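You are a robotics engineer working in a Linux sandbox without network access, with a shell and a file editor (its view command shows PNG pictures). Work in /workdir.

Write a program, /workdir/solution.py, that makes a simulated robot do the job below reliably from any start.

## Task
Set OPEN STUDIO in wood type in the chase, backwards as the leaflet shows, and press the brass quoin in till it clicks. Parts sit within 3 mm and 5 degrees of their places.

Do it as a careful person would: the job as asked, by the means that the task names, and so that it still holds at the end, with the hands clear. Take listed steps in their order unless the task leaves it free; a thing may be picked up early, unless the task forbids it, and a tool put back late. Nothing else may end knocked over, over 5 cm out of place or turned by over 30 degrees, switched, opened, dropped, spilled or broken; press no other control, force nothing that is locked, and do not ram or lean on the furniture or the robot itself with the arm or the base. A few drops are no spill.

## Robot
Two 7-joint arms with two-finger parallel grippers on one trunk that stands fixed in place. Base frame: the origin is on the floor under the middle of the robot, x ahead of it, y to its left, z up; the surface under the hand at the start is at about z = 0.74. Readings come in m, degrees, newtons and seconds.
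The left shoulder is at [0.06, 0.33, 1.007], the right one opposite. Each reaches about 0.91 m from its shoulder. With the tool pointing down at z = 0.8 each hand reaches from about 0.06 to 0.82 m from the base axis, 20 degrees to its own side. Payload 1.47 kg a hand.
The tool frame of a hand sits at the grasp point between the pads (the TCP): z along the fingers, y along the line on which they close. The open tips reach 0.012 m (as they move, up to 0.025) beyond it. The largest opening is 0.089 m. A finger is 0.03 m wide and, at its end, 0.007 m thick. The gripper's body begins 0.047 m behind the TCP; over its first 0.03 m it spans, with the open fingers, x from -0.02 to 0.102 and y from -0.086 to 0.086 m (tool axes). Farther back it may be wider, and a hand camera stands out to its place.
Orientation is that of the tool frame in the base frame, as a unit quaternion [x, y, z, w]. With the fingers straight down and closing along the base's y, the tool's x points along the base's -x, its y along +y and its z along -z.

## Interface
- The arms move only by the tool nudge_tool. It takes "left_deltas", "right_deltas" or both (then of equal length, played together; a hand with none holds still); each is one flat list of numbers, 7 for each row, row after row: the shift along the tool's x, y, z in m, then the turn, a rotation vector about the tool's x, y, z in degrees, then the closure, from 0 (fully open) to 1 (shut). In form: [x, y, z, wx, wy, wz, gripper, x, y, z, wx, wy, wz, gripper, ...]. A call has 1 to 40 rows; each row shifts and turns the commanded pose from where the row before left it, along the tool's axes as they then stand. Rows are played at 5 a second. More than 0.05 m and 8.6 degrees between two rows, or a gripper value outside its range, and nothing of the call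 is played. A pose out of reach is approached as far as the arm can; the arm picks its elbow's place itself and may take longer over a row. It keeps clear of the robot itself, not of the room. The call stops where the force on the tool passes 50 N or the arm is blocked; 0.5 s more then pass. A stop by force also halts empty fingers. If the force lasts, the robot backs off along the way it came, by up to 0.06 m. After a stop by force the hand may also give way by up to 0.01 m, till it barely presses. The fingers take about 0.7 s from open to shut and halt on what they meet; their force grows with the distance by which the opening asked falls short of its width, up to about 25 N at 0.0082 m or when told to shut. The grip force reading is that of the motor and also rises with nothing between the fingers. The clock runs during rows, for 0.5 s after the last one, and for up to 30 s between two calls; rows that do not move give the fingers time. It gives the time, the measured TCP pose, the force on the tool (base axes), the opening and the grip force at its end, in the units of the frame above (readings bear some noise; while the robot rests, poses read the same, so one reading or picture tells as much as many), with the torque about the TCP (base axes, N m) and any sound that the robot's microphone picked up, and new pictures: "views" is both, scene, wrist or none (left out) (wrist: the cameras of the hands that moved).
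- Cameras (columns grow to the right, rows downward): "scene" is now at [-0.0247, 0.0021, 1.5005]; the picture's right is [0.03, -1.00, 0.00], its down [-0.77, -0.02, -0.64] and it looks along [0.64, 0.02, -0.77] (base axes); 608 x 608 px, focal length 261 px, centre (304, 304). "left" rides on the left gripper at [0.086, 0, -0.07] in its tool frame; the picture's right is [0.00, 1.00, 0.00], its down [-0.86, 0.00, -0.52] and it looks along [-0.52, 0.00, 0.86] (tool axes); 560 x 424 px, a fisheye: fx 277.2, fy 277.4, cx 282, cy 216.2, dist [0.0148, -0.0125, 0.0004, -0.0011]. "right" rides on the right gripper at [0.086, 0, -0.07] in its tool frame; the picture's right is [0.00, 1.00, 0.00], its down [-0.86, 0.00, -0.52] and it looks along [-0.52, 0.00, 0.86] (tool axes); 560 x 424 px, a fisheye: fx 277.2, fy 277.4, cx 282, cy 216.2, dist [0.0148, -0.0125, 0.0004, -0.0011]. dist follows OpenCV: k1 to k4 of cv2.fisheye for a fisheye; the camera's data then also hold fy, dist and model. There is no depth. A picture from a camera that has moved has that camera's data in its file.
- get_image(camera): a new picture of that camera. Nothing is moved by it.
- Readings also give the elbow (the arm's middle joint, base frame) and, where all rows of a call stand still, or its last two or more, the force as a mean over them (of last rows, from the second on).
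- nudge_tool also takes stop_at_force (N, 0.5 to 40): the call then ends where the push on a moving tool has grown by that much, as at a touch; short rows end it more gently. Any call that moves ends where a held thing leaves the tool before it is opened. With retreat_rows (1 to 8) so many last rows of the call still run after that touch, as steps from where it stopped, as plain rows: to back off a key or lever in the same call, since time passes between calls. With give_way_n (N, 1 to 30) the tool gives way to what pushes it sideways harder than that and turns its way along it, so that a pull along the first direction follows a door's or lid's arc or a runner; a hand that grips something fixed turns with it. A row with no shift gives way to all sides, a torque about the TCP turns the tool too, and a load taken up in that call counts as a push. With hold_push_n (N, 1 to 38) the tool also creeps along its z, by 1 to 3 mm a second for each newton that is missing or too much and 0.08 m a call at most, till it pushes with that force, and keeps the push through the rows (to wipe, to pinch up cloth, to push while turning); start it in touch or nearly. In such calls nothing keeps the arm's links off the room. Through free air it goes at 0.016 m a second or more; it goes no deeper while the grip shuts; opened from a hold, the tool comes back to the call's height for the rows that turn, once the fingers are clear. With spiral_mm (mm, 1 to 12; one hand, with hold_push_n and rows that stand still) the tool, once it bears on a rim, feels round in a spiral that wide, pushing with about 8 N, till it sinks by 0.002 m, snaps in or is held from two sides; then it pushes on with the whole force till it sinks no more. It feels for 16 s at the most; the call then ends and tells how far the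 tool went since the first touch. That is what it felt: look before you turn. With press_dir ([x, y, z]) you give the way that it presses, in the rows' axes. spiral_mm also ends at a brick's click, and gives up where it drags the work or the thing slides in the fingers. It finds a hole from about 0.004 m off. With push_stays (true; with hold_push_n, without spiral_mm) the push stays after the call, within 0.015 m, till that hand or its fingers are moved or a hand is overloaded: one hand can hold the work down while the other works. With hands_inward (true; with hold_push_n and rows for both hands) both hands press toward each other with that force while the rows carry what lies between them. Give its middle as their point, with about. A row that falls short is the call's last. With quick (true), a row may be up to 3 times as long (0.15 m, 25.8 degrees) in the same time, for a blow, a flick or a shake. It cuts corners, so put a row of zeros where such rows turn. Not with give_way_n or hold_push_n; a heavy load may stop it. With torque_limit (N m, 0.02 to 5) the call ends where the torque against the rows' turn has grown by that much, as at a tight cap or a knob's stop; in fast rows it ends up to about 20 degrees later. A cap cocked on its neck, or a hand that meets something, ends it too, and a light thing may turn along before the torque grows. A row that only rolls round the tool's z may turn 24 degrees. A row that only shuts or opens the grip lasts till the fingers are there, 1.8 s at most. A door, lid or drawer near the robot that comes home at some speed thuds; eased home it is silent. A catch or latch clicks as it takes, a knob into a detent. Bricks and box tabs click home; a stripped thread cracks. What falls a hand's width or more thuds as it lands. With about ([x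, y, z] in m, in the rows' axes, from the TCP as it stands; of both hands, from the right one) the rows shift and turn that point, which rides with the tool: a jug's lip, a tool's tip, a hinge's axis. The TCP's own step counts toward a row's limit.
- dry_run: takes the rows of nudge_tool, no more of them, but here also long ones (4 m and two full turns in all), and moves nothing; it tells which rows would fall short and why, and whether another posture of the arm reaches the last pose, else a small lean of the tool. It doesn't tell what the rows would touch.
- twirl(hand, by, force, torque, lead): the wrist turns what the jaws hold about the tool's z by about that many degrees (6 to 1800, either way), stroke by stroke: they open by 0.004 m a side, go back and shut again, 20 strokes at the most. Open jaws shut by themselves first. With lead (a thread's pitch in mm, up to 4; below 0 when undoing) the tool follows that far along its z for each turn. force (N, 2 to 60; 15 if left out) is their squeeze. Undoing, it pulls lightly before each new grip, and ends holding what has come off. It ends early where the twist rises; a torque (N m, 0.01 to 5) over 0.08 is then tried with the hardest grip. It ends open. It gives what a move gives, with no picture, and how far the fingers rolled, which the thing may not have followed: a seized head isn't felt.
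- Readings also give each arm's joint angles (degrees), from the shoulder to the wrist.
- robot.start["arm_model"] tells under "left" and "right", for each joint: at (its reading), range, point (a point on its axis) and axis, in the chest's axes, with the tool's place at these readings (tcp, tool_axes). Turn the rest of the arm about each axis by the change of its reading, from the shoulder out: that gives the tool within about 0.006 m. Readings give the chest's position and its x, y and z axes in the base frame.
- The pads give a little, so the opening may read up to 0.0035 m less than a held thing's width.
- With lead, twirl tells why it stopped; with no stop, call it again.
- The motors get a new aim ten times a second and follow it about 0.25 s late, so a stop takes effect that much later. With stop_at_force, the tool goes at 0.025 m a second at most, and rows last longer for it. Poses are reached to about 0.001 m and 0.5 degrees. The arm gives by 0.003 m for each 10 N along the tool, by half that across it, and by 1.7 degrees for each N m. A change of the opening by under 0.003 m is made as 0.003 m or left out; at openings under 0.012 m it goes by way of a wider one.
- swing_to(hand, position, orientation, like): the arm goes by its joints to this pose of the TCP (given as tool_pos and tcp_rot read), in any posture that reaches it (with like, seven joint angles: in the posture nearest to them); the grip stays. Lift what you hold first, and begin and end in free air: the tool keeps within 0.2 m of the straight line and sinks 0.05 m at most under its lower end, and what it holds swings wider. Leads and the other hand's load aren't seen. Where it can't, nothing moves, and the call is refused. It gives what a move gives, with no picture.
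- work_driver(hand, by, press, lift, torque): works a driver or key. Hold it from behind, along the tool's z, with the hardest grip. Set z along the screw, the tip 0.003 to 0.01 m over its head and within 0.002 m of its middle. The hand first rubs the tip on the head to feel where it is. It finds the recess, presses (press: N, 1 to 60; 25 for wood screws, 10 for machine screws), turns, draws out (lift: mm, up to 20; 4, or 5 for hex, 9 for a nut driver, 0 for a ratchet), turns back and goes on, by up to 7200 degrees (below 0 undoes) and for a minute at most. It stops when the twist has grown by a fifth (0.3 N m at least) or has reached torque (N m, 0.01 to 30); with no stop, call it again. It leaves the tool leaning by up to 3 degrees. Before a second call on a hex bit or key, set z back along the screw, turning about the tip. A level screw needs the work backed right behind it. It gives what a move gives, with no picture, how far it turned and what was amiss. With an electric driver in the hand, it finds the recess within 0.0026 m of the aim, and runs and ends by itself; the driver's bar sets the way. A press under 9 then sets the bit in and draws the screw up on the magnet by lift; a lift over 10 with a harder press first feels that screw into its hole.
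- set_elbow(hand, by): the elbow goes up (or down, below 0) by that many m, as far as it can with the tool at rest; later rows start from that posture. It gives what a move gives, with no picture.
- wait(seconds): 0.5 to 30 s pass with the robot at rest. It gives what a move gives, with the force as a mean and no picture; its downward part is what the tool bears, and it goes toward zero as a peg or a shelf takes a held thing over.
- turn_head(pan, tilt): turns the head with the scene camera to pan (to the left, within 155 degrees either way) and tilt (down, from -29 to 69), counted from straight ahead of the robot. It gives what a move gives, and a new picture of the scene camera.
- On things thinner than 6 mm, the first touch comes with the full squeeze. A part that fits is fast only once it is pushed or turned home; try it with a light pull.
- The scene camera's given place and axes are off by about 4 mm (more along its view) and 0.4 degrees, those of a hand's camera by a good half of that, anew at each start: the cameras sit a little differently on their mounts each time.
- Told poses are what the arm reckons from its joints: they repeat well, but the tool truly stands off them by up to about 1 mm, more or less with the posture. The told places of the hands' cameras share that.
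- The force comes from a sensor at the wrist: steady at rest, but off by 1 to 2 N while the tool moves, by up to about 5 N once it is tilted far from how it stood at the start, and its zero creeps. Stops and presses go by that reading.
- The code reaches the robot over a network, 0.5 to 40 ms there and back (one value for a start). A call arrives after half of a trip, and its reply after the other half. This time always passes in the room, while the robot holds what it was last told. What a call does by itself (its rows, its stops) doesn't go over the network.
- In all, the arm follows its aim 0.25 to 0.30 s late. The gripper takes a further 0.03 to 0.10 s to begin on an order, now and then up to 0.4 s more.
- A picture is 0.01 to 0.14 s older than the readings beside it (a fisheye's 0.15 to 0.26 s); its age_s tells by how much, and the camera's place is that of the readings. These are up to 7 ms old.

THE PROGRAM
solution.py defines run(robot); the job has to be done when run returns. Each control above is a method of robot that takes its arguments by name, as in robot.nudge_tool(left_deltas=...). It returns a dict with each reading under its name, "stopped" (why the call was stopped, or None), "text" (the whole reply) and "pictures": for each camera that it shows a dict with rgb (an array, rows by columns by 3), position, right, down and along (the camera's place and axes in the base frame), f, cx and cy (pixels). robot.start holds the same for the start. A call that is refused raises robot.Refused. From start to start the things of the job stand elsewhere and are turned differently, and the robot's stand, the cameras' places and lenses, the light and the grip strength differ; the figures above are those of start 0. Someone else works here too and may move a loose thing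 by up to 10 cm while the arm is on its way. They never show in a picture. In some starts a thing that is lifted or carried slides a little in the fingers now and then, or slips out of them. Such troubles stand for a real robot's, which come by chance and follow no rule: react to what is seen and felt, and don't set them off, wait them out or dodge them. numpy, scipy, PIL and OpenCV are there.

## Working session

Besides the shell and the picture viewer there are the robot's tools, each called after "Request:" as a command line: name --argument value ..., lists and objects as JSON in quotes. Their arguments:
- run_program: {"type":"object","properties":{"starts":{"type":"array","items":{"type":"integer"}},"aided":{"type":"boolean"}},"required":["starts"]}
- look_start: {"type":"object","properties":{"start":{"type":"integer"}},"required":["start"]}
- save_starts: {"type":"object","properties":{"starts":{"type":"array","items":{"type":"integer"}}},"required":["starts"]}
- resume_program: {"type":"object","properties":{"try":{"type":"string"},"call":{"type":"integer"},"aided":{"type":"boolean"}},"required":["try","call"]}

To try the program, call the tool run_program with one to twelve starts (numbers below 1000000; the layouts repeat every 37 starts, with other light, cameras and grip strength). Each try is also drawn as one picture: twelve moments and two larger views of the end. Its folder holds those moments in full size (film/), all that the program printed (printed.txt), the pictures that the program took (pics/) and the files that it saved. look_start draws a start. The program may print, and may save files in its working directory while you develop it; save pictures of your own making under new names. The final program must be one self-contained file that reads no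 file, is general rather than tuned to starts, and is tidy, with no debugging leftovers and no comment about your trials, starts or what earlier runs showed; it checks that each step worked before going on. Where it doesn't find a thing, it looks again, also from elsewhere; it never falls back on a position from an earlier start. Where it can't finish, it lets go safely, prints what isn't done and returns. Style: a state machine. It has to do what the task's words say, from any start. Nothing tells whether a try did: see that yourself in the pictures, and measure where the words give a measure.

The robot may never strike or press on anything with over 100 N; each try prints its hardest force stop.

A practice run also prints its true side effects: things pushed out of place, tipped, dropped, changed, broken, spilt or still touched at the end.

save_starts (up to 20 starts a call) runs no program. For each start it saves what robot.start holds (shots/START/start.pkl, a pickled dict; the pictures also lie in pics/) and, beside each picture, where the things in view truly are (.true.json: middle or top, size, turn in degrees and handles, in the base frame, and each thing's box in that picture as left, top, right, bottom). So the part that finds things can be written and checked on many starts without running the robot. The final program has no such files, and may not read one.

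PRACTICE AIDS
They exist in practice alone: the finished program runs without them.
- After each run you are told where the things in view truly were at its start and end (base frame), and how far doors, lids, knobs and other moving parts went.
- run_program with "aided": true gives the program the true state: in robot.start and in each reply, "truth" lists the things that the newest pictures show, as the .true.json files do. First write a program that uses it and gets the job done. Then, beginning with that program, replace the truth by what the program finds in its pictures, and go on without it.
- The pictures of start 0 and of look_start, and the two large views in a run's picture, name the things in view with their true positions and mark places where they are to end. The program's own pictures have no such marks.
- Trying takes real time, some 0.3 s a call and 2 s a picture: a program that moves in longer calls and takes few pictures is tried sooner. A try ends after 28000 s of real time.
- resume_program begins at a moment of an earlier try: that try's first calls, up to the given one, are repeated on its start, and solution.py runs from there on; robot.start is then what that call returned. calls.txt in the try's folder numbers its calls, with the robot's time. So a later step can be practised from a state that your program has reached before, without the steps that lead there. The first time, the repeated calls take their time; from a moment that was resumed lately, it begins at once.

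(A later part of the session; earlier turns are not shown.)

```bash
cd /workdir && cat src/e_bench.py | head -330
```

```text
# ------------------------------------------------------ what is on the bench

CHASE_OUTER = np.array([191, 166]) * MM
CHASE_INNER = np.array([159, 134]) * MM
CHASE_FLOOR, CHASE_WALL = 4 * MM, 10 * MM
RIB_SIZE, RIB_PLACE = np.array([6, 17, 4]) * MM, 32 * MM
BOARD_SIZE = np.array([0.8, 0.3, 0.012])
LEAFLET_SIZE, LEAFLET_LEAN = np.array([0.42, 0.30]), 18
RIGHT, AHEAD = np.eye(3)[:2]
BACK_OFF = 3 * MM
SAME_BOTH_WAYS = ('O', 'N', 'S', 'I', 'spacer', 'stick', 'quoin')
FAMILIES = (((DARK, PALE), tuple(LETTER_WIDTHS)), ((RED,), ('spacer', 'stick')), ((BRASS,), ('quoin',)))
FACES_UP = [np.eye(3), turn((0, 1, 0), 90), turn((0, 1, 0), -90),
            turn((1, 0, 0), 90), turn((1, 0, 0), -90), turn((0, 1, 0), 180)]


def slab_shape(size, low, high, spacing):
    shape = Shape((*size, high - low))
    shape.add_box((*-size / 2, low), (*size / 2, high), spacing)
    return shape


CHASE = slab_shape(CHASE_OUTER, -CHASE_FLOOR, CHASE_WALL - 1.1 * MM, 2 * MM)      # its rim is bevelled
BOARD = slab_shape(BOARD_SIZE[:2], -BOARD_SIZE[2], 0, 5 * MM)


def find_slab(pictures, size, z, hollow=(0, 0)):
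    """Where a dark, level rectangle or frame lies in the pictures, and how well it matches."""
    step, rim = 4 * MM, 0.03
    xs, ys = np.arange(0.1, 1.25, step), np.arange(-0.9, 0.9, step)
    grid = np.stack(np.meshgrid(xs, ys, [z], indexing='ij'), -1)[:, :, 0]
    tone = total = 0
    for picture in pictures:
        uv = picture.project(grid)
        colour = colour_of(sample(picture.rgb.astype(np.float32), uv))
        weight = (picture.shows(uv) + 1e-4) / np.linalg.norm(grid - picture.camera.p, axis=-1) ** 8
        tone += weight * (colour @ (0.5, 1, 1) if size[0] < 0.3 else colour[..., 0])
        total += weight
    best = (-1, None)
    for yaw in range(-120, -59, 3):
        axes = turn(UP, yaw)[:2, :2]
        reach = np.ceil(np.abs(axes) @ (size / 2 + rim) / step).astype(int)
        cells = np.abs(np.stack(np.meshgrid(*[np.arange(-n, n + 1) * step for n in reach], indexing='ij'), -1) @ axes)
        outside = (cells - size / 2).max(-1)
        counts = (outside < rim) & (2 * cells >= hollow).any(-1)
        match = np.nan_to_num(cv2.matchTemplate((tone / total).astype(np.float32), (outside > 0).astype(np.float32),
                                                cv2.TM_CCOEFF_NORMED, mask=counts.astype(np.float32)), posinf=0)
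        peak = np.unravel_index(match.argmax(), match.shape)
        if match[peak] > best[0]:
            best = (match[peak], Pose(grid[tuple(peak + reach)], turn(UP, yaw)))
    return best


def box_distance(points, box):
    """How far points lie outside a box (pose, half size); below 0 inside."""
    beyond = np.abs(box[0].to_local(points)) - box[1]
    return np.linalg.norm(np.maximum(beyond, 0), axis=-1) + np.minimum(beyond.max(-1), 0)


def levelled(R):
    """The nearest axes of which one stands straight up."""
    k = np.abs(R[2]).argmax()
    axis = R[:, k] * np.sign(R[2, k])
    return turn(np.cross(axis, UP), angle_between(axis, UP)) @ R


def slant(R):
    """The angle by which a block is off lying on one of its faces."""
    return np.degrees(np.arccos(min(np.abs(R[2]).max(), 1)))


def colour_evidence(shape, places, axes, pictures, boxes=()):
    """For many poses: the area (mm2) whose colour speaks for the shape less that against, and all its area."""
    evidence, area, views = np.zeros((3, len(places)))
    points = places[:, None] + shape.spot @ axes.transpose(0, 2, 1)
    for picture in pictures:
        sight = np.einsum('ki,kij->kj', unit(picture.camera.p - places), axes)
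        weight = np.maximum(sight @ shape.normal.T, 0) * shape.area
        which, spot = np.nonzero(weight)
        weight, seen = weight[which, spot], points[which, spot]
        u, v = np.clip(np.round(picture.project(seen)), 0, np.array(picture.clear.shape[::-1]) - 1).astype(int).T
        clear = picture.clear[v, u] * ~hidden(seen, picture.camera.p, boxes)
        evidence += np.bincount(which, weight * clear * picture.votes[shape.material[spot], v, u], len(places))
        shown = np.bincount(which, weight * clear, len(places))
        area += shown
        views += shown / np.bincount(which, weight, len(places))
    views = np.maximum(views, 0.7)
    return evidence / views, area / views


def slit_evidence(pose, pictures, boxes):
    """How clearly pictures show a quoin's slit, grey in the brass, where a pose has it (1), or show none there (-1)."""
    total = 0.0
    for picture in pictures:
        points = pose.to_world(SLIT.edges_from(pose.to_local(picture.camera.p))[1])
        uv = picture.project(points[:, None] + np.outer(np.arange(-5, 5.1, 0.5) * MM, pose.R[:, 1]))
        yellow = sample(picture.smooth, uv) @ (1, 0, -1)
        contrast = 1 - yellow[:, 6:15].min(1) / np.maximum(np.minimum(yellow[:, :3].mean(1), yellow[:, -3:].mean(1)), 8)
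        sharpness = np.clip(np.linalg.norm(uv[:, -1] - uv[:, 0], axis=1) / 10 - 0.4, 0, 1)
        weight = sharpness * picture.shows(uv).all(1) * ~hidden(points, picture.camera.p, boxes)
        total += weight @ np.clip(contrast / 0.15 - 1, -1, 1)
    return np.tanh(total / 20)


class Part:
    """One piece of type or furniture, and where it was last seen."""

    def __init__(self, kind, pose):
        self.kind, self.shape, self.pose = kind, SHAPES[kind], pose
        if kind in ('spacer', 'stick') and pose.tilt > 90:
            self.pose = Pose(pose.p, pose.R @ turn((1, 0, 0), 180))
        self.colour = self.edges = self.evidence = 0.0
        self.views = []

    @property
    def box(self):
        return self.pose, self.shape.half

    @property
    def merit(self):
        doubt = dict(quoin=0.85, stick=0.85, spacer=0.95).get(self.kind, 1) if self.pose.tilt > 45 else 1
        return doubt * self.evidence * self.edges ** 2

    @property
    def unreadable(self):
        """Whether it's a letter that doesn't lie face up."""
        return self.kind in LETTER_WIDTHS and self.pose.tilt > 50

    @property
    def confirmed(self):
        return self.colour > 0.25 and self.edges > 0.45 or self.colour > 0.1 and self.edges > 0.65

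    @property
    def belied(self):
        return self.colour + 2 * self.edges < 1

    def judge(self, pictures, boxes=()):
        """Note how well pictures bear the pose out."""
        evidence, area = colour_evidence(self.shape, self.pose.p[None], self.pose.R[None], pictures, boxes)
        self.evidence, self.colour = max(evidence[0], 0), evidence[0] / max(area[0], 100)
        self.edges = edge_support(self.shape, self.pose, pictures, boxes)[0]
        if self.kind == 'quoin':
            self.evidence *= 1 + 0.7 * slit_evidence(self.pose, pictures, boxes)
        self.views = pictures
        return self


def best_of(parts):
    """The part that the pictures bear out best; None if there is none."""
    return max(filter(None, parts), key=lambda part: part.merit, default=None)


def fit_part(kind, pose, pictures, freedom, reaches, boxes=(), axes=np.eye(3)):
    """Fit and judge a part. A stick's long edges don't tell where it lies along them, so its ends are sought first."""
    shape = SHAPES[kind]
    if kind == 'stick':
        pose = fit(shape, pose, pictures, freedom, reaches[:3], boxes, axes)
        shifts = np.arange(-18, 19) * MM
        places = pose.p + np.outer(shifts, pose.R[:, 0])
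        ends, beyond = (colour_evidence(probe, places, np.array([pose.R] * len(shifts)), pictures, boxes)[0]
                        for probe in (STICK_ENDS, BEYOND_STICK))
        pose = Pose(places[np.argmax(ends - 0.5 * beyond - 3 * np.abs(shifts) / MM)], pose.R)
    return Part(kind, fit(shape, pose, pictures, freedom, reaches, boxes, axes)).judge(pictures, boxes)


class Slot:
    """A part's place in the chase when all is pushed up to the far right corner.

    The part is lowered a little off and slid up by feel: along the ways in
    early while its foot is above the wall, along those in late before it's let
    go. Type is let go short of its row, where the fingers have room beside it;
    sticks and quoin are let go in place from the height drop, eased off their
    row first so that it doesn't flick them over.
    """

    def __init__(self, kind, x, y, early, late, short=0.0, drop=0.8 * MM):
        self.kind, self.early, self.late, self.short, self.drop = kind, early, late, short, drop
        self.ease = 0 if short else 0.7 * MM
        self.place = np.array([x, y, SHAPES[kind].half[2]])
        self.part = None


def forme():
    """The slots in the leaflet's order. Type reads from right to left."""
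    slots, y = [], CHASE_INNER[1] / 2
    for row in (('spacer', *'OPEN', 'spacer'), 'STUDIO'):
        x = CHASE_INNER[0] / 2
        for k, kind in enumerate(row):
            half = SHAPES[kind].half
            early, late = ([RIGHT], []) if k == len(row) - 1 else ([], [RIGHT])
            slots.append(Slot(kind, x - half[0], y - half[1], early, late, short=16 * MM))
            x -= 2 * half[0]
        y -= 2 * half[1] + SHAPES['stick'].half[1]
        slots.append(Slot('stick', 0, y, [], [AHEAD], drop=10 * MM))
        y -= SHAPES['stick'].half[1]
    return slots + [Slot('quoin', 0, y - SHAPES['quoin'].half[1], [AHEAD], [], drop=3 * MM)]


class Bench:
    """What is known of the work: chase (middle of its floor), board (middle of its top), leaflet and parts."""

    def __init__(self, chase, board):
        self.chase, self.board = chase, board
        self.leaflet = board @ Pose((0, BOARD_SIZE[1] / 2 + 0.02, -BOARD_SIZE[2]))
        self.slots, self.loose, self.survey = forme(), [], []
        self.doubtful = False       # whether the chase may not be where it's thought to be
        self.random = np.random.default_rng(0)

    @property
    def in_forme(self):
        return [slot.part for slot in self.slots if slot.part]

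    @property
    def table_z(self):
        return self.board.p[2] - BOARD_SIZE[2]

    def off_board(self, points):
        return (np.abs(self.board.to_local(points)[..., :2]) - BOARD_SIZE[:2] / 2).max(-1)

    def off_chase(self, points, size=CHASE_OUTER):
        return (np.abs(self.chase.to_local(points)[..., :2]) - size / 2).max(-1)

    def ground_under(self, points):
        ground = np.select([self.off_chase(points, CHASE_INNER + 0.004) < 0, self.off_chase(points) < 0,
                            self.off_board(points) < 0],
                           [self.chase.p[2], self.chase.p[2] + CHASE_WALL, self.board.p[2]], self.table_z)
        for part in self.in_forme:
            over = (np.abs(part.pose.to_local(points)) < part.shape.half + 1 * MM)[..., :2].all(-1)
            ground = np.where(over, part.pose.p[2] + part.shape.half[2], ground)
        return ground

    def chase_boxes(self):
        """Its floor, its walls and the ribs that hold the quoin."""
        outer, inner = CHASE_OUTER / 2, CHASE_INNER / 2
        wall, z = (outer - inner) / 2, CHASE_WALL / 2
        boxes = [((0, 0, -CHASE_FLOOR / 2), (*outer, CHASE_FLOOR / 2))]
        for s in (-1, 1):
            boxes += [((s * (inner[0] + wall[0]), 0, z), (wall[0], outer[1], z)),
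                      ((0, s * (inner[1] + wall[1]), z), (outer[0], wall[1], z)),
                      ((s * RIB_PLACE, RIB_SIZE[1] / 2 - inner[1], RIB_SIZE[2] / 2), RIB_SIZE / 2)]
        return [(self.chase @ Pose(middle), np.array(half)) for middle, half in boxes]

    def way_round(self, start, end):
        """Corners by which a part gets into the chase without passing over what is set."""
        if not self.in_forme or self.off_chase(start) < 0 or self.off_chase(end) > 0:
            return []
        x, y, z = self.chase.to_local(start)
        side = np.copysign(CHASE_INNER[0] / 2 + 0.035, x)
        front = min(slot.place[1] - slot.part.shape.half[1] for slot in self.slots if slot.part) - 0.035
        corners = [(side, y, z)] * int(abs(x) < abs(side)) + [(side, front, z)]
        return list(self.chase.to_world(corners)) if y > front else []

    def board_box(self):
        return self.board @ Pose((0, 0, -BOARD_SIZE[2] / 2)), BOARD_SIZE / 2

    def leaflet_box(self):
        half = np.array([LEAFLET_SIZE[0] / 2 + 0.04, 0.05, LEAFLET_SIZE[1] / 2])
        return self.leaflet @ Pose((0, 0, 0), turn((1, 0, 0), -LEAFLET_LEAN)) @ Pose((0, *half[1:])), half

    def overlap(self, shape, places, axes, but=None):
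        """For many poses of a part, how far it would reach into one that is set."""
        boxes = [part.box for part in self.in_forme if part is not but]
        return -clearance(places, axes, shape.body, boxes)

    def is_new(self, part):
        """Whether a part lies where no known one does. One that leans on raised type seems to reach into it."""
        return (all(box_distance(part.pose.p, other.box) > 0 for other in self.loose)
                and self.overlap(part.shape, *stacked([part.pose]))[0] < (7 if slant(part.pose.R) > 5 else 3) * MM)

    def strays(self):
        """The loose parts that lie in the chase or over its rim."""
        return [part for part in self.loose if self.off_chase(part.pose.to_world(part.shape.edge)).min() < -0.012
                or self.off_chase(part.pose.p) < 0.01]

    def boxes_near(self, point, but=None, within=0.07):
        """The things that may hide what lies at a point."""
        boxes = [part.box for part in self.loose + self.in_forme if part is not but]
        return [box for box in boxes + self.chase_boxes() + [self.board_box()] if box_distance(point, box) < within]

    # ---- the fixed things

    def read_colours(self, picture):
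        """Give a picture its votes for each material, with the board and the table as the standard."""
        uv = np.stack(np.meshgrid(*[np.arange(0, n, 6) for n in picture.clear.shape[::-1]]), -1).reshape(-1, 2)
        points = picture.on_level(uv, self.board.p[2])
        off = self.off_board(points)
        plain = (picture.shows(uv) & (self.off_chase(points) > 0.025) & (np.abs(off) > 0.015) & (off < 0.15)
                 & (self.board.to_local(points)[:, 1] < BOARD_SIZE[1] / 2))
        values = colour_of(sample(picture.smooth, uv)) - np.outer(off > 0, TABLE_COLOUR)
        picture.take_standard(np.median(values[plain] if plain.sum() > 30 else values, axis=0))

    def measure_fixed_things(self, pictures):
        """Fit chase, board and leaflet; tells whether the first two were seen."""
        match, chase = find_slab(pictures, CHASE_OUTER, self.chase.p[2] + 6 * MM, CHASE_INNER * bool(self.in_forme))
        boxes, freedom = [part.box for part in self.in_forme], (0.03, 0.03, 0.002, 0.01, 0.01, 5)
        chase = fit(CHASE, chase.shifted(-6 * MM * UP), pictures, freedom, (6, 5, 4, 3, 2, 1.5), boxes)
        # Two cameras never quite agree, which would show as a false height: each tells it by itself.
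        z = np.mean([fit(CHASE, chase, list(own), freedom, boxes=boxes).p[2]
                     for _, own in itertools.groupby(pictures, lambda picture: picture.mount)])
        chase = fit(CHASE, Pose((*chase.p[:2], z), chase.R), pictures, LEVEL, (2, 1.5, 1, 1), boxes)
        board = self.board if self.survey else self.board.shifted(chase.p - self.chase.p)
        board = fit(BOARD, Pose((*board.p[:2], chase.p[2] - CHASE_FLOOR), board.R), pictures, LEVEL,
                    (15, 12, 8, 5, 3, 2, 1.5, 1, 1))
        dbg('fixed', match, chase.p * 1000, chase.yaw, board.p * 1000, edge_support(CHASE, chase, pictures)[0], edge_support(BOARD, board, pictures)[0])
        if match < 0.6 or min(edge_support(CHASE, chase, pictures)[0], edge_support(BOARD, board, pictures)[0]) < 0.3:
            return False
        self.move_chase(chase)
        self.board, self.survey, self.doubtful = board, pictures, False
        for picture in pictures:
            self.read_colours(picture)
        self.measure_leaflet(pictures)
        return True

    def measure_leaflet(self, pictures):
        """Find the leaflet's foot: where white paper begins behind the board, on the left and on the right."""
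        depths = BOARD_SIZE[1] / 2 + np.arange(0.012, 0.15, 0.002)
        feet = []
        for side in (-1, 1):
            grid = np.stack(np.meshgrid(side * np.linspace(0.03, 0.17, 30), depths, [-BOARD_SIZE[2]]), -1)[:, :, 0]
            points = self.board.to_world(grid)
            white, seen = np.zeros((2, len(depths)))
            for picture in pictures:
                uv = picture.project(points)
                shown = picture.shows(uv) & (np.linalg.norm(points - picture.camera.p, axis=-1) < 0.36)
                white += np.sum(shown & (sample(picture.warmth, uv) < -0.4), 1)
                seen += shown.sum(1)
            feet.append(depths[np.argmax(white > 0.4 * seen + 2)])
        yaw = np.clip(np.degrees((feet[1] - feet[0]) / 0.2), -3, 3)
```

Request:
run_program --starts '[20,21,22,23,24,25]'

```text
start 20: the program ran to its end; ended at 903 s after 342 calls; force stops 0; side effects: none; picture: runs/022_start20/film.png
truly, at the start (base frame, m): wooden spacer middle [0.394, 0.146, 0.749], turned 61.0 degrees; letter o type middle [0.482, -0.511, 0.764], turned -166.0 degrees; letter p type middle [0.413, -0.114, 0.752], turned -164.0 degrees; letter e type middle [0.629, -0.483, 0.764], turned -38.0 degrees; letter n type middle [0.456, 0.144, 0.764], turned 155.0 degrees; wooden spacer middle [0.736, -0.253, 0.761], turned 104.0 degrees; furniture stick middle [0.632, 0.22, 0.761], turned -167.0 degrees; letter s type middle [0.714, 0.121, 0.764], turned -114.0 degrees; letter t type middle [0.385, -0.35, 0.752], turned 75.0 degrees; letter u type middle [0.695, -0.038, 0.764], turned 49.0 degrees; letter d type middle [0.625, 0.151, 0.764], turned 3.0 degrees; letter i type middle [0.585, -0.377, 0.764], turned 100.0 degrees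; letter o type middle [0.442, 0.247, 0.76], turned 61.0 degrees; furniture stick middle [0.698, -0.375, 0.761], turned 13.0 degrees; spring quoin middle [0.572, -0.274, 0.763], turned 129.0 degrees; iron chase middle [0.54, -0.12, 0.759], turned -90.0 degrees
truly, at the end (base frame, m): wooden spacer middle [0.586, -0.189, 0.765], turned -90.0 degrees; letter o type middle [0.586, -0.163, 0.768], turned -90.0 degrees; letter p type middle [0.586, -0.134, 0.768], turned -90.0 degrees; letter e type middle [0.586, -0.107, 0.768], turned -90.0 degrees; letter n type middle [0.586, -0.079, 0.768], turned 90.0 degrees; wooden spacer middle [0.586, -0.052, 0.765], turned -90.0 degrees; furniture stick middle [0.558, -0.12, 0.765], turned 90.0 degrees; letter s type middle [0.53, -0.186, 0.768], turned 90.0 degrees; letter t type middle [0.53, -0.16, 0.768], turned -90.0 degrees; letter u type middle [0.53, -0.132, 0.768], turned -90.0 degrees; letter d type middle [0.53, -0.102, 0.768], turned -90.0 degrees; letter i type middle [0.53, -0.08, 0.768], turned 90.0 degrees; letter o type middle [0.53, -0.057, 0.768], turned -90.0 degrees; furniture stick middle [0.502, -0.12, 0.765], turned -90.0 degrees; spring quoin middle [0.484, -0.12, 0.767], turned -90.0 degrees; watercolour block middle [0.48, -0.65, 0.748], turned -105.0 degrees
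The forme is set and the quoin has clicked.

start 21: the program ran to its end; ended at 885 s after 347 calls; force stops 0; side effects: none; picture: runs/022_start21/film.png
truly, at the start (base frame, m): wooden spacer middle [0.432, 0.197, 0.749], turned 1.0 degrees; letter o type middle [0.446, -0.327, 0.761], turned -110.0 degrees; letter p type middle [0.392, 0.118, 0.752], turned -72.0 degrees; letter e type middle [0.734, -0.27, 0.764], turned -48.0 degrees; letter n type middle [0.398, -0.072, 0.752], turned -4.0 degrees; wooden spacer middle [0.561, -0.328, 0.761], turned 173.0 degrees; furniture stick middle [0.564, 0.311, 0.761], turned 125.0 degrees; letter s type middle [0.406, 0.288, 0.752], turned 25.0 degrees; letter t type middle [0.425, -0.257, 0.752], turned -39.0 degrees; letter u type middle [0.742, 0.01, 0.764], turned 119.0 degrees; letter d type middle [0.684, 0.165, 0.764], turned 39.0 degrees; letter i type middle [0.645, -0.302, 0.764], turned -85.0 degrees; letter o type middle [0.662, 0.249, 0.764], turned 174.0 degrees; furniture stick middle [0.65, -0.422, 0.761], turned -87.0 degrees; spring quoin middle [0.706, -0.083, 0.763], turned 155.0 degrees; iron chase middle [0.54, -0.07, 0.759], turned -90.0 degrees
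truly, at the end (base frame, m): wooden spacer middle [0.586, -0.139, 0.765], turned -90.0 degrees; letter o type middle [0.53, -0.007, 0.768], turned -90.0 degrees; letter p type middle [0.586, -0.084, 0.768], turned -90.0 degrees; letter e type middle [0.586, -0.057, 0.768], turned -90.0 degrees; letter n type middle [0.586, -0.029, 0.768], turned -90.0 degrees; wooden spacer middle [0.586, -0.002, 0.765], turned -90.0 degrees; furniture stick middle [0.502, -0.07, 0.765], turned -90.0 degrees; letter s type middle [0.53, -0.136, 0.768], turned 90.0 degrees; letter t type middle [0.53, -0.11, 0.768], turned -90.0 degrees; letter u type middle [0.53, -0.082, 0.768], turned -90.0 degrees; letter d type middle [0.53, -0.052, 0.768], turned -90.0 degrees; letter i type middle [0.53, -0.03, 0.768], turned 90.0 degrees; letter o type middle [0.586, -0.113, 0.768], turned 90.0 degrees; furniture stick middle [0.558, -0.07, 0.765], turned 90.0 degrees; spring quoin middle [0.484, -0.07, 0.767], turned -90.0 degrees; watercolour block middle [0.48, -0.6, 0.748], turned -105.0 degrees
The forme is set and the quoin has clicked.

start 22: the program ran to its end; ended at 1088 s after 406 calls; force stops 0; side effects: none; picture: runs/022_start22/film.png
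truly, at the start (base frame, m): wooden spacer middle [0.664, 0.385, 0.761], turned -113.0 degrees; letter o type middle [0.604, -0.364, 0.764], turned 99.0 degrees; letter p type middle [0.511, 0.179, 0.764], turned 147.0 degrees; letter e type middle [0.662, -0.244, 0.764], turned -147.0 degrees; letter n type middle [0.776, 0.098, 0.764], turned 81.0 degrees; wooden spacer middle [0.438, -0.047, 0.749], turned 54.0 degrees; furniture stick middle [0.441, 0.124, 0.749], turned 109.0 degrees; letter s type middle [0.532, 0.385, 0.764], turned -110.0 degrees; letter t type middle [0.711, 0.048, 0.764], turned 58.0 degrees; letter u type middle [0.731, -0.148, 0.764], turned 129.0 degrees; letter d type middle [0.62, 0.319, 0.764], turned -176.0 degrees; letter i type middle [0.761, -0.052, 0.764], turned 100.0 degrees; letter o type middle [0.467, 0.272, 0.752], turned -92.0 degrees; furniture stick middle [0.459, -0.202, 0.749], turned 69.0 degrees; spring quoin middle [0.777, 0.17, 0.763], turned 120.0 degrees; iron chase middle [0.59, 0.03, 0.759], turned -90.0 degrees
truly, at the end (base frame, m): wooden spacer middle [0.636, 0.097, 0.765], turned 90.0 degrees; letter o type middle [0.636, -0.013, 0.768], turned 90.0 degrees; letter p type middle [0.636, 0.016, 0.768], turned -90.0 degrees; letter e type middle [0.636, 0.043, 0.768], turned -90.0 degrees; letter n type middle [0.636, 0.071, 0.768], turned 90.0 degrees; wooden spacer middle [0.636, -0.039, 0.765], turned -90.0 degrees; furniture stick middle [0.608, 0.03, 0.765], turned -90.0 degrees; letter s type middle [0.58, -0.036, 0.768], turned 90.0 degrees; letter t type middle [0.58, -0.01, 0.768], turned -90.0 degrees; letter u type middle [0.58, 0.018, 0.768], turned -90.0 degrees; letter d type middle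 [0.58, 0.048, 0.768], turned -90.0 degrees; letter i type middle [0.58, 0.07, 0.768], turned -90.0 degrees; letter o type middle [0.58, 0.092, 0.768], turned 90.0 degrees; furniture stick middle [0.552, 0.03, 0.765], turned -90.0 degrees; spring quoin middle [0.534, 0.03, 0.767], turned -90.0 degrees; watercolour block middle [0.53, -0.5, 0.748], turned -105.0 degrees
The forme is set and the quoin has clicked.

start 23: the program ran to its end; ended at 843 s after 334 calls; force stops 0; side effects: none; picture: runs/022_start23/film.png
truly, at the start (base frame, m): wooden spacer middle [0.413, 0.236, 0.749], turned -68.0 degrees; letter o type middle [0.722, -0.279, 0.764], turned -60.0 degrees; letter p type middle [0.476, 0.214, 0.764], turned -9.0 degrees; letter e type middle [0.711, -0.092, 0.764], turned 90.0 degrees; letter n type middle [0.727, 0.21, 0.764], turned 42.0 degrees; wooden spacer middle [0.684, -0.18, 0.761], turned 12.0 degrees; furniture stick middle [0.576, 0.307, 0.761], turned 8.0 degrees; letter s type middle [0.728, 0.0, 0.764], turned -147.0 degrees; letter t type middle [0.407, -0.38, 0.752], turned -172.0 degrees; letter u type middle [0.396, -0.179, 0.752], turned -79.0 degrees; letter d type middle [0.433, 0.34, 0.752], turned -163.0 degrees; letter i type middle [0.424, -0.284, 0.752], turned 119.0 degrees; letter o type middle [0.413, -0.072, 0.752], turned -9.0 degrees; furniture stick middle [0.556, -0.216, 0.761], turned 111.0 degrees; spring quoin middle [0.606, 0.225, 0.763], turned 62.0 degrees; iron chase middle [0.54, -0.02, 0.759], turned -90.0 degrees
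truly, at the end (base frame, m): wooden spacer middle [0.586, -0.089, 0.765], turned -90.0 degrees; letter o type middle [0.53, 0.043, 0.768], turned -90.0 degrees; letter p type middle [0.586, -0.034, 0.768], turned -90.0 degrees; letter e type middle [0.586, -0.008, 0.768], turned -90.0 degrees; letter n type middle [0.586, 0.021, 0.768], turned -90.0 degrees; wooden spacer middle [0.586, 0.048, 0.765], turned -90.0 degrees; furniture stick middle [0.502, -0.02, 0.765], turned 90.0 degrees; letter s type middle [0.53, -0.087, 0.768], turned 90.0 degrees; letter t type middle [0.53, -0.06, 0.768], turned -90.0 degrees; letter u type middle [0.53, -0.032, 0.768], turned -90.0 degrees; letter d type middle [0.53, -0.003, 0.768], turned -90.0 degrees; letter i type middle [0.53, 0.019, 0.768], turned 90.0 degrees; letter o type middle [0.586, -0.064, 0.768], turned 90.0 degrees; furniture stick middle [0.558, -0.021, 0.765], turned -90.0 degrees; spring quoin middle [0.484, -0.02, 0.767], turned -90.0 degrees; watercolour block middle [0.48, -0.55, 0.748], turned -105.0 degrees
The forme is set and the quoin has clicked.

start 24: the program ran to its end; ended at 882 s after 343 calls; force stops 0; side effects: none; picture: runs/022_start24/film.png
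truly, at the start (base frame, m): wooden spacer middle [0.548, 0.013, 0.761], turned -20.0 degrees; letter o type middle [0.393, -0.394, 0.752], turned 70.0 degrees; letter p type middle [0.668, 0.173, 0.764], turned 5.0 degrees; letter e type middle [0.503, -0.327, 0.764], turned -72.0 degrees; letter n type middle [0.546, 0.248, 0.764], turned -160.0 degrees; wooden spacer middle [0.41, -0.455, 0.749], turned -153.0 degrees; furniture stick middle [0.625, 0.079, 0.761], turned 86.0 degrees; letter s type middle [0.401, -0.024, 0.752], turned 155.0 degrees; letter t type middle [0.395, -0.105, 0.752], turned -137.0 degrees; letter u type middle [0.714, -0.094, 0.764], turned -170.0 degrees; letter d type middle [0.471, 0.085, 0.764], turned 78.0 degrees; letter i type middle [0.391, -0.277, 0.752], turned 177.0 degrees; letter o type middle [0.408, 0.174, 0.752], turned 146.0 degrees; furniture stick middle [0.571, -0.465, 0.761], turned -1.0 degrees; spring quoin middle [0.693, -0.372, 0.763], turned -97.0 degrees; iron chase middle [0.54, -0.12, 0.759], turned -90.0 degrees
truly, at the end (base frame, m): wooden spacer middle [0.586, -0.052, 0.765], turned -90.0 degrees; letter o type middle [0.586, -0.163, 0.768], turned -90.0 degrees; letter p type middle [0.586, -0.134, 0.768], turned -90.0 degrees; letter e type middle [0.586, -0.107, 0.768], turned -90.0 degrees; letter n type middle [0.586, -0.079, 0.768], turned 90.0 degrees; wooden spacer middle [0.586, -0.189, 0.765], turned 90.0 degrees; furniture stick middle [0.558, -0.121, 0.765], turned -90.0 degrees; letter s type middle [0.53, -0.186, 0.768], turned 90.0 degrees; letter t type middle [0.53, -0.16, 0.768], turned -90.0 degrees; letter u type middle [0.53, -0.132, 0.768], turned -90.0 degrees; letter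 d type middle [0.53, -0.102, 0.768], turned -90.0 degrees; letter i type middle [0.53, -0.08, 0.768], turned -90.0 degrees; letter o type middle [0.53, -0.057, 0.768], turned 90.0 degrees; furniture stick middle [0.502, -0.121, 0.765], turned -90.0 degrees; spring quoin middle [0.484, -0.12, 0.767], turned 91.0 degrees; watercolour block middle [0.48, -0.65, 0.748], turned -105.0 degrees
Not done: out of place: I. Still to set: nothing. The quoin has clicked.

start 25: the program ran to its end; ended at 1019 s after 395 calls; force stops 0; side effects: none; picture: runs/022_start25/film.png
truly, at the start (base frame, m): wooden spacer middle [0.489, -0.016, 0.749], turned -178.0 degrees; letter o type middle [0.828, -0.333, 0.764], turned -62.0 degrees; letter p type middle [0.797, 0.16, 0.764], turned -77.0 degrees; letter e type middle [0.753, -0.27, 0.764], turned -154.0 degrees; letter n type middle [0.502, 0.136, 0.752], turned 13.0 degrees; wooden spacer middle [0.509, -0.277, 0.749], turned -96.0 degrees; furniture stick middle [0.715, 0.147, 0.761], turned 92.0 degrees; letter s type middle [0.7, 0.295, 0.764], turned 150.0 degrees; letter t type middle [0.49, -0.377, 0.752], turned -160.0 degrees; letter u type middle [0.516, -0.224, 0.752], turned -86.0 degrees; letter d type middle [0.535, 0.286, 0.758], turned 54.0 degrees; letter i type middle [0.69, -0.369, 0.764], turned -149.0 degrees; letter o type middle [0.574, 0.123, 0.764], turned -152.0 degrees; furniture stick middle [0.794, -0.035, 0.761], turned 113.0 degrees; spring quoin middle [0.822, -0.261, 0.763], turned 90.0 degrees; iron chase middle [0.64, -0.07, 0.759], turned -90.0 degrees
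truly, at the end (base frame, m): wooden spacer middle [0.686, -0.139, 0.765], turned -90.0 degrees; letter o type middle [0.63, -0.007, 0.768], turned -90.0 degrees; letter p type middle [0.686, -0.084, 0.768], turned -90.0 degrees; letter e type middle [0.686, -0.057, 0.768], turned -90.0 degrees; letter n type middle [0.686, -0.028, 0.768], turned 90.0 degrees; wooden spacer middle [0.686, -0.002, 0.765], turned -90.0 degrees; furniture stick middle [0.658, -0.069, 0.765], turned 90.0 degrees; letter s type middle [0.63, -0.136, 0.768], turned 90.0 degrees; letter t type middle [0.63, -0.11, 0.768], turned -90.0 degrees; letter u type middle [0.63, -0.082, 0.768], turned -90.0 degrees; letter d type middle [0.63, -0.052, 0.768], turned -90.0 degrees; letter i type middle [0.63, -0.03, 0.768], turned -90.0 degrees; letter o type middle [0.686, -0.113, 0.768], turned 90.0 degrees; furniture stick middle [0.602, -0.07, 0.765], turned 90.0 degrees; spring quoin middle [0.584, -0.07, 0.767], turned -90.0 degrees; watercolour block middle [0.58, -0.6, 0.748], turned -105.0 degrees
The forme is set and the quoin has clicked.
```

```bash
cd /workdir && md5sum solution.py && ls runs/022_start24 && tail -25 runs/022_start24/calls.txt | cut -c1-260; ls runs/022_start24/pics/*.png | tail -8; sed -n '/# ---- the forme/,$p' src/e_bench.py; cat replay.py
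```

```text
97a2a5f7d4d7b6d3a2ffa99e898822c7  solution.py
calls.txt
film
film.png
pics
printed.txt
solution.py
319 802.0 s nudge_tool
320 802.8 s nudge_tool
321 804.6 s nudge_tool
322 809.0 s nudge_tool
323 811.5 s nudge_tool
324 821.1 s dry_run
325 826.7 s nudge_tool
326 830.5 s nudge_tool
327 831.7 s nudge_tool
328 833.0 s nudge_tool
329 838.8 s nudge_tool
330 841.4 s nudge_tool
331 843.8 s nudge_tool
332 844.7 s nudge_tool
333 845.7 s nudge_tool
334 847.5 s nudge_tool
335 848.5 s nudge_tool
336 851.0 s nudge_tool
337 857.9 s nudge_tool
338 858.7 s nudge_tool
339 860.5 s nudge_tool
340 864.5 s nudge_tool
341 867.9 s nudge_tool
342 870.4 s nudge_tool
343 881.7 s nudge_tool
runs/022_start24/pics/340_right.png
runs/022_start24/pics/343_right.png
runs/022_start24/pics/347_right.png
runs/022_start24/pics/370_right.png
runs/022_start24/pics/372_right.png
runs/022_start24/pics/377_right.png
runs/022_start24/pics/384_right.png
runs/022_start24/pics/390_right.png
    # ---- the forme

    def find_seated(self, part, pictures):
        """A part as the pictures show it on the chase's floor, near where it was."""
        shape, was = part.shape, self.chase.inverse() @ part.pose
        was.p[2] = shape.half[2]
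        boxes = self.boxes_near(part.pose.p, but=part, within=0.1)
        steps = np.array(list(itertools.product(np.arange(-8, 7, 2) * MM, np.arange(-14, 7, 2) * MM, range(-6, 7, 3))))
        steps[:, 2] *= min(1, 0.03 / shape.half[0])
        places, axes = was.p + steps * (1, 1, 0), turn(UP, steps[:, 2]) @ was.R
        inside = (np.abs(places) + np.abs(axes) @ shape.half)[:, :2] < CHASE_INNER / 2 + 2 * MM
        places, axes = self.chase.to_world(places), self.chase.R @ axes
        possible = inside.all(1) & (self.overlap(shape, places, axes, but=part) < 3 * MM)
        evidence = colour_evidence(shape, places, axes, pictures, boxes)[0] - 1e4 * ~possible
        starts = [self.chase @ was] + [Pose(places[k], axes[k]) for k in np.argsort(-evidence)[:2]]
        freedom = (0.4 * MM if part.kind == 'stick' else 2 * MM, 2 * MM, 1e-5, 0.01, 0.01, 3)
        found = [fit_part(part.kind, start, pictures, freedom, (1.5, 1.5, 1, 1), boxes, self.chase.R)
                 for start in starts]
        found[0].evidence *= 1.1
        return best_of(found)

    def seek_at(self, slot, pictures):
        """Add a slot's part if it stands in or short of the slot, where it's hard to tell from the set ones."""
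        part = best_of(self.find_seated(Part(slot.kind, self.chase @ Pose(slot.place - short * AHEAD)), pictures)
                       for short in (0, 16 * MM))
        dbg('seek', slot.kind, (self.chase.to_local(part.pose.p) - slot.place) * 1000, part.colour, part.edges)
        if part.confirmed and self.is_new(part):
            self.loose.append(self.best_reading(part, self.boxes_near(part.pose.p)))

    def stands_at(self, slot, part, short=3 * MM, skew=4):
        """Whether a part stands in a slot, or no more than so far short of it and so many degrees askew."""
        local = self.chase.inverse() @ part.pose
        x, y, z = local.p - slot.place
        period = 180 if slot.kind in SAME_BOTH_WAYS else 360
        return (part.kind == slot.kind and part.pose.tilt < 6 and abs(x) < 5 * MM and -short < y < 3 * MM
                and abs(z) < 3 * MM and abs((local.yaw + period / 2) % period - period / 2) < skew)

    def review_forme(self, pictures):
        """Measure the set parts anew. Gives the slots whose parts are in doubt."""
        doubts = []
        for slot in self.slots:
            if slot.part:
                views = self.views_of(slot.part.shape, slot.part.pose, pictures)
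                part = self.find_seated(slot.part, views) if views else slot.part
                local = self.chase.inverse() @ part.pose  # dbg
                dbg('  forme', slot.kind, (local.p - slot.place)[:2] * 1000, (local.yaw + 90) % 180 - 90, part.colour, part.edges, show=not part.confirmed)
                if part.belied:
                    doubts.append(slot)
                elif part.confirmed or not slot.part.confirmed:
                    slot.part = part
        return doubts

    def follow_chase(self, pictures, boxes=()):
        """Measure the chase anew, since it may slide; what is set in it goes along. Tells whether it was seen."""
        boxes = [part.box for part in self.in_forme + self.loose] + list(boxes)
        for reaches in ((2.5, 1.5, 1, 1), (10, 7, 5, 3, 2, 1, 1)):
            chase = fit(CHASE, self.chase, pictures, (0.005, 0.005, 1e-5, 0.01, 0.01, 2), reaches, boxes)
            support, count = edge_support(CHASE, chase, pictures, boxes)
            dbg('  follow', support, count)
            if support > 0.5 and count > 60:
                self.move_chase(chase)
                return True
        return False

    def move_chase(self, chase):
        for part in self.in_forme:
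            part.pose = chase @ self.chase.inverse() @ part.pose
        self.chase = chase


def find_in_hand(kind, expected, picture):
    """The held part: as it was taken, unless the picture clearly shows that it slid down or turned between the pads."""
    shape, across = SHAPES[kind], picture.tool.R[:, 1]
    axes = np.column_stack([unit(np.cross(across, UP)), across, UP])

    def fitted(start, freedom):
        return fit_part(kind, start, [picture], freedom, (2.5, 2, 1.5, 1, 0.7), axes=axes)

    still = fitted(expected, (1.5 * MM, 0.3 * MM, 0.15 * MM, 1, 1, 1))
    slides = np.array(list(itertools.product(np.arange(-9, 10, 3) * MM, np.arange(0, -13, -3) * MM, range(-32, 33, 8))))
    slides[:, 2] *= min(1, 0.03 / shape.half.max())
    places = expected.p + slides[:, :2] @ axes[:, ::2].T
    turned = turn(axes[:, 1], slides[:, 2]) @ expected.R
    evidence = colour_evidence(shape, places, turned, [picture])[0]
    slid = [fitted(start, (3 * MM, 0.3 * MM, 0.01, 1, 20, 1))
            for start in [expected] + [Pose(places[k], turned[k]) for k in np.argsort(-evidence)[:3]]]
    slid = [part for part in slid if part.merit > 1.2 * still.merit and part.edges > still.edges + 0.06
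            and part.pose.p[2] < expected.p[2] + 2 * MM]
    return best_of(slid + [still])
import os; os.environ["OMP_NUM_THREADS"]=os.environ["OPENBLAS_NUM_THREADS"]="1"
import glob, json, pickle, sys, numpy as np, cv2
for f in sorted(glob.glob('/workdir/src/[a-h]_*.py'))+['/workdir/src/z_dbg.py']: exec(compile(open(f).read(),f,'exec'))
import vis
np.set_printoptions(precision=2,suppress=True,linewidth=170)
QUIET=[False]
def dbg(*args, show=False):
    if not QUIET[0]: print(' '.join(f'{a:.2f}' if isinstance(a,(float,np.floating)) else str(np.round(a,3)) if isinstance(a,(np.ndarray,list)) else str(a) for a in args))
class End(Exception): pass
class Run:
    class Refused(Exception): pass
    def __init__(s,name):
        s.dir=glob.glob(f'/workdir/runs/{name}')[0]+'/'; s.items=[]; s.at=0
        with open(s.dir+'record.pkl','rb') as f:
            while True:
                try: s.items.append(pickle.load(f))
                except EOFError: break
        import re
        tags=[t for c,e in s.items if e[2][0]=='call' for t in re.findall(r"'file', '(\w+)'",str(e))]
        files=sorted(glob.glob(s.dir+'pics/*.png'),key=lambda f:(int(f.split('/')[-1].split('_')[0]),f))
        s.files=dict(zip(tags,[f for f in files if '/000_' not in f]))
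    def load(s,n): return cv2.imread(s.files[n])[:,:,::-1].copy()
    def states(s,name=None): return [(k,c,e[2][1]) for k,(c,e) in enumerate(s.items) if e[2][0]=='state' and name in (None,e[2][1])]
    def restore(s,k):
        s.at=k; s.count=s.items[k][0]; return decode(s.items[k][1],{},s,s.load)[2]
    def state_at(s,count,name):
        return s.restore([k for k,c,n in s.states(name) if c==count][0])
    def next(s,name):
        while True:
            s.at+=1
            if s.at>=len(s.items): raise End()
            c,e=s.items[s.at]
            if e[2][0]=='call' and e[2][1]==name: s.count=c; return decode(e,{},s,s.load)[3]
    def nudge_tool(s,**kw): return s.next('nudge_tool')
    def turn_head(s,**kw): return s.next('turn_head')
    def swing_to(s,**kw): return s.next('swing_to')
    def dry_run(s,**kw): return {'text':''}
    def next_picture(s,C):
        while True:
            r=s.next('nudge_tool')
            if r.get('pictures') and not r['stopped']:
                arm=[a for a in C.arms if a.name in r['pictures']][0]; arm.read(r)
                return C.photo(arm,C.plan.width if C.held else None)
def draw(im,pic,shape,pose,k=1,off=(0,0),col=(0,255,0)):
    i,P=shape.edges_from(pose.to_local(pic.camera.p))
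    for u,v in (pic.project(pose.to_world(P))-off+0.5)*k-0.5: cv2.circle(im,(int(round(u)),int(round(v))),1 if k>2 else 0,col,-1)
def overlay(pic,parts,k=2,box=(0,0,560,424),extra=()):
    x0,y0,x1,y1=box; im=cv2.resize(pic.rgb[y0:y1,x0:x1],None,fx=k,fy=k,interpolation=cv2.INTER_CUBIC)
    for p in parts: draw(im,pic,p.shape,p.pose,k,(x0,y0))
    for sh,po in extra: draw(im,pic,sh,po,k,(x0,y0),(0,255,255))
    return im
```

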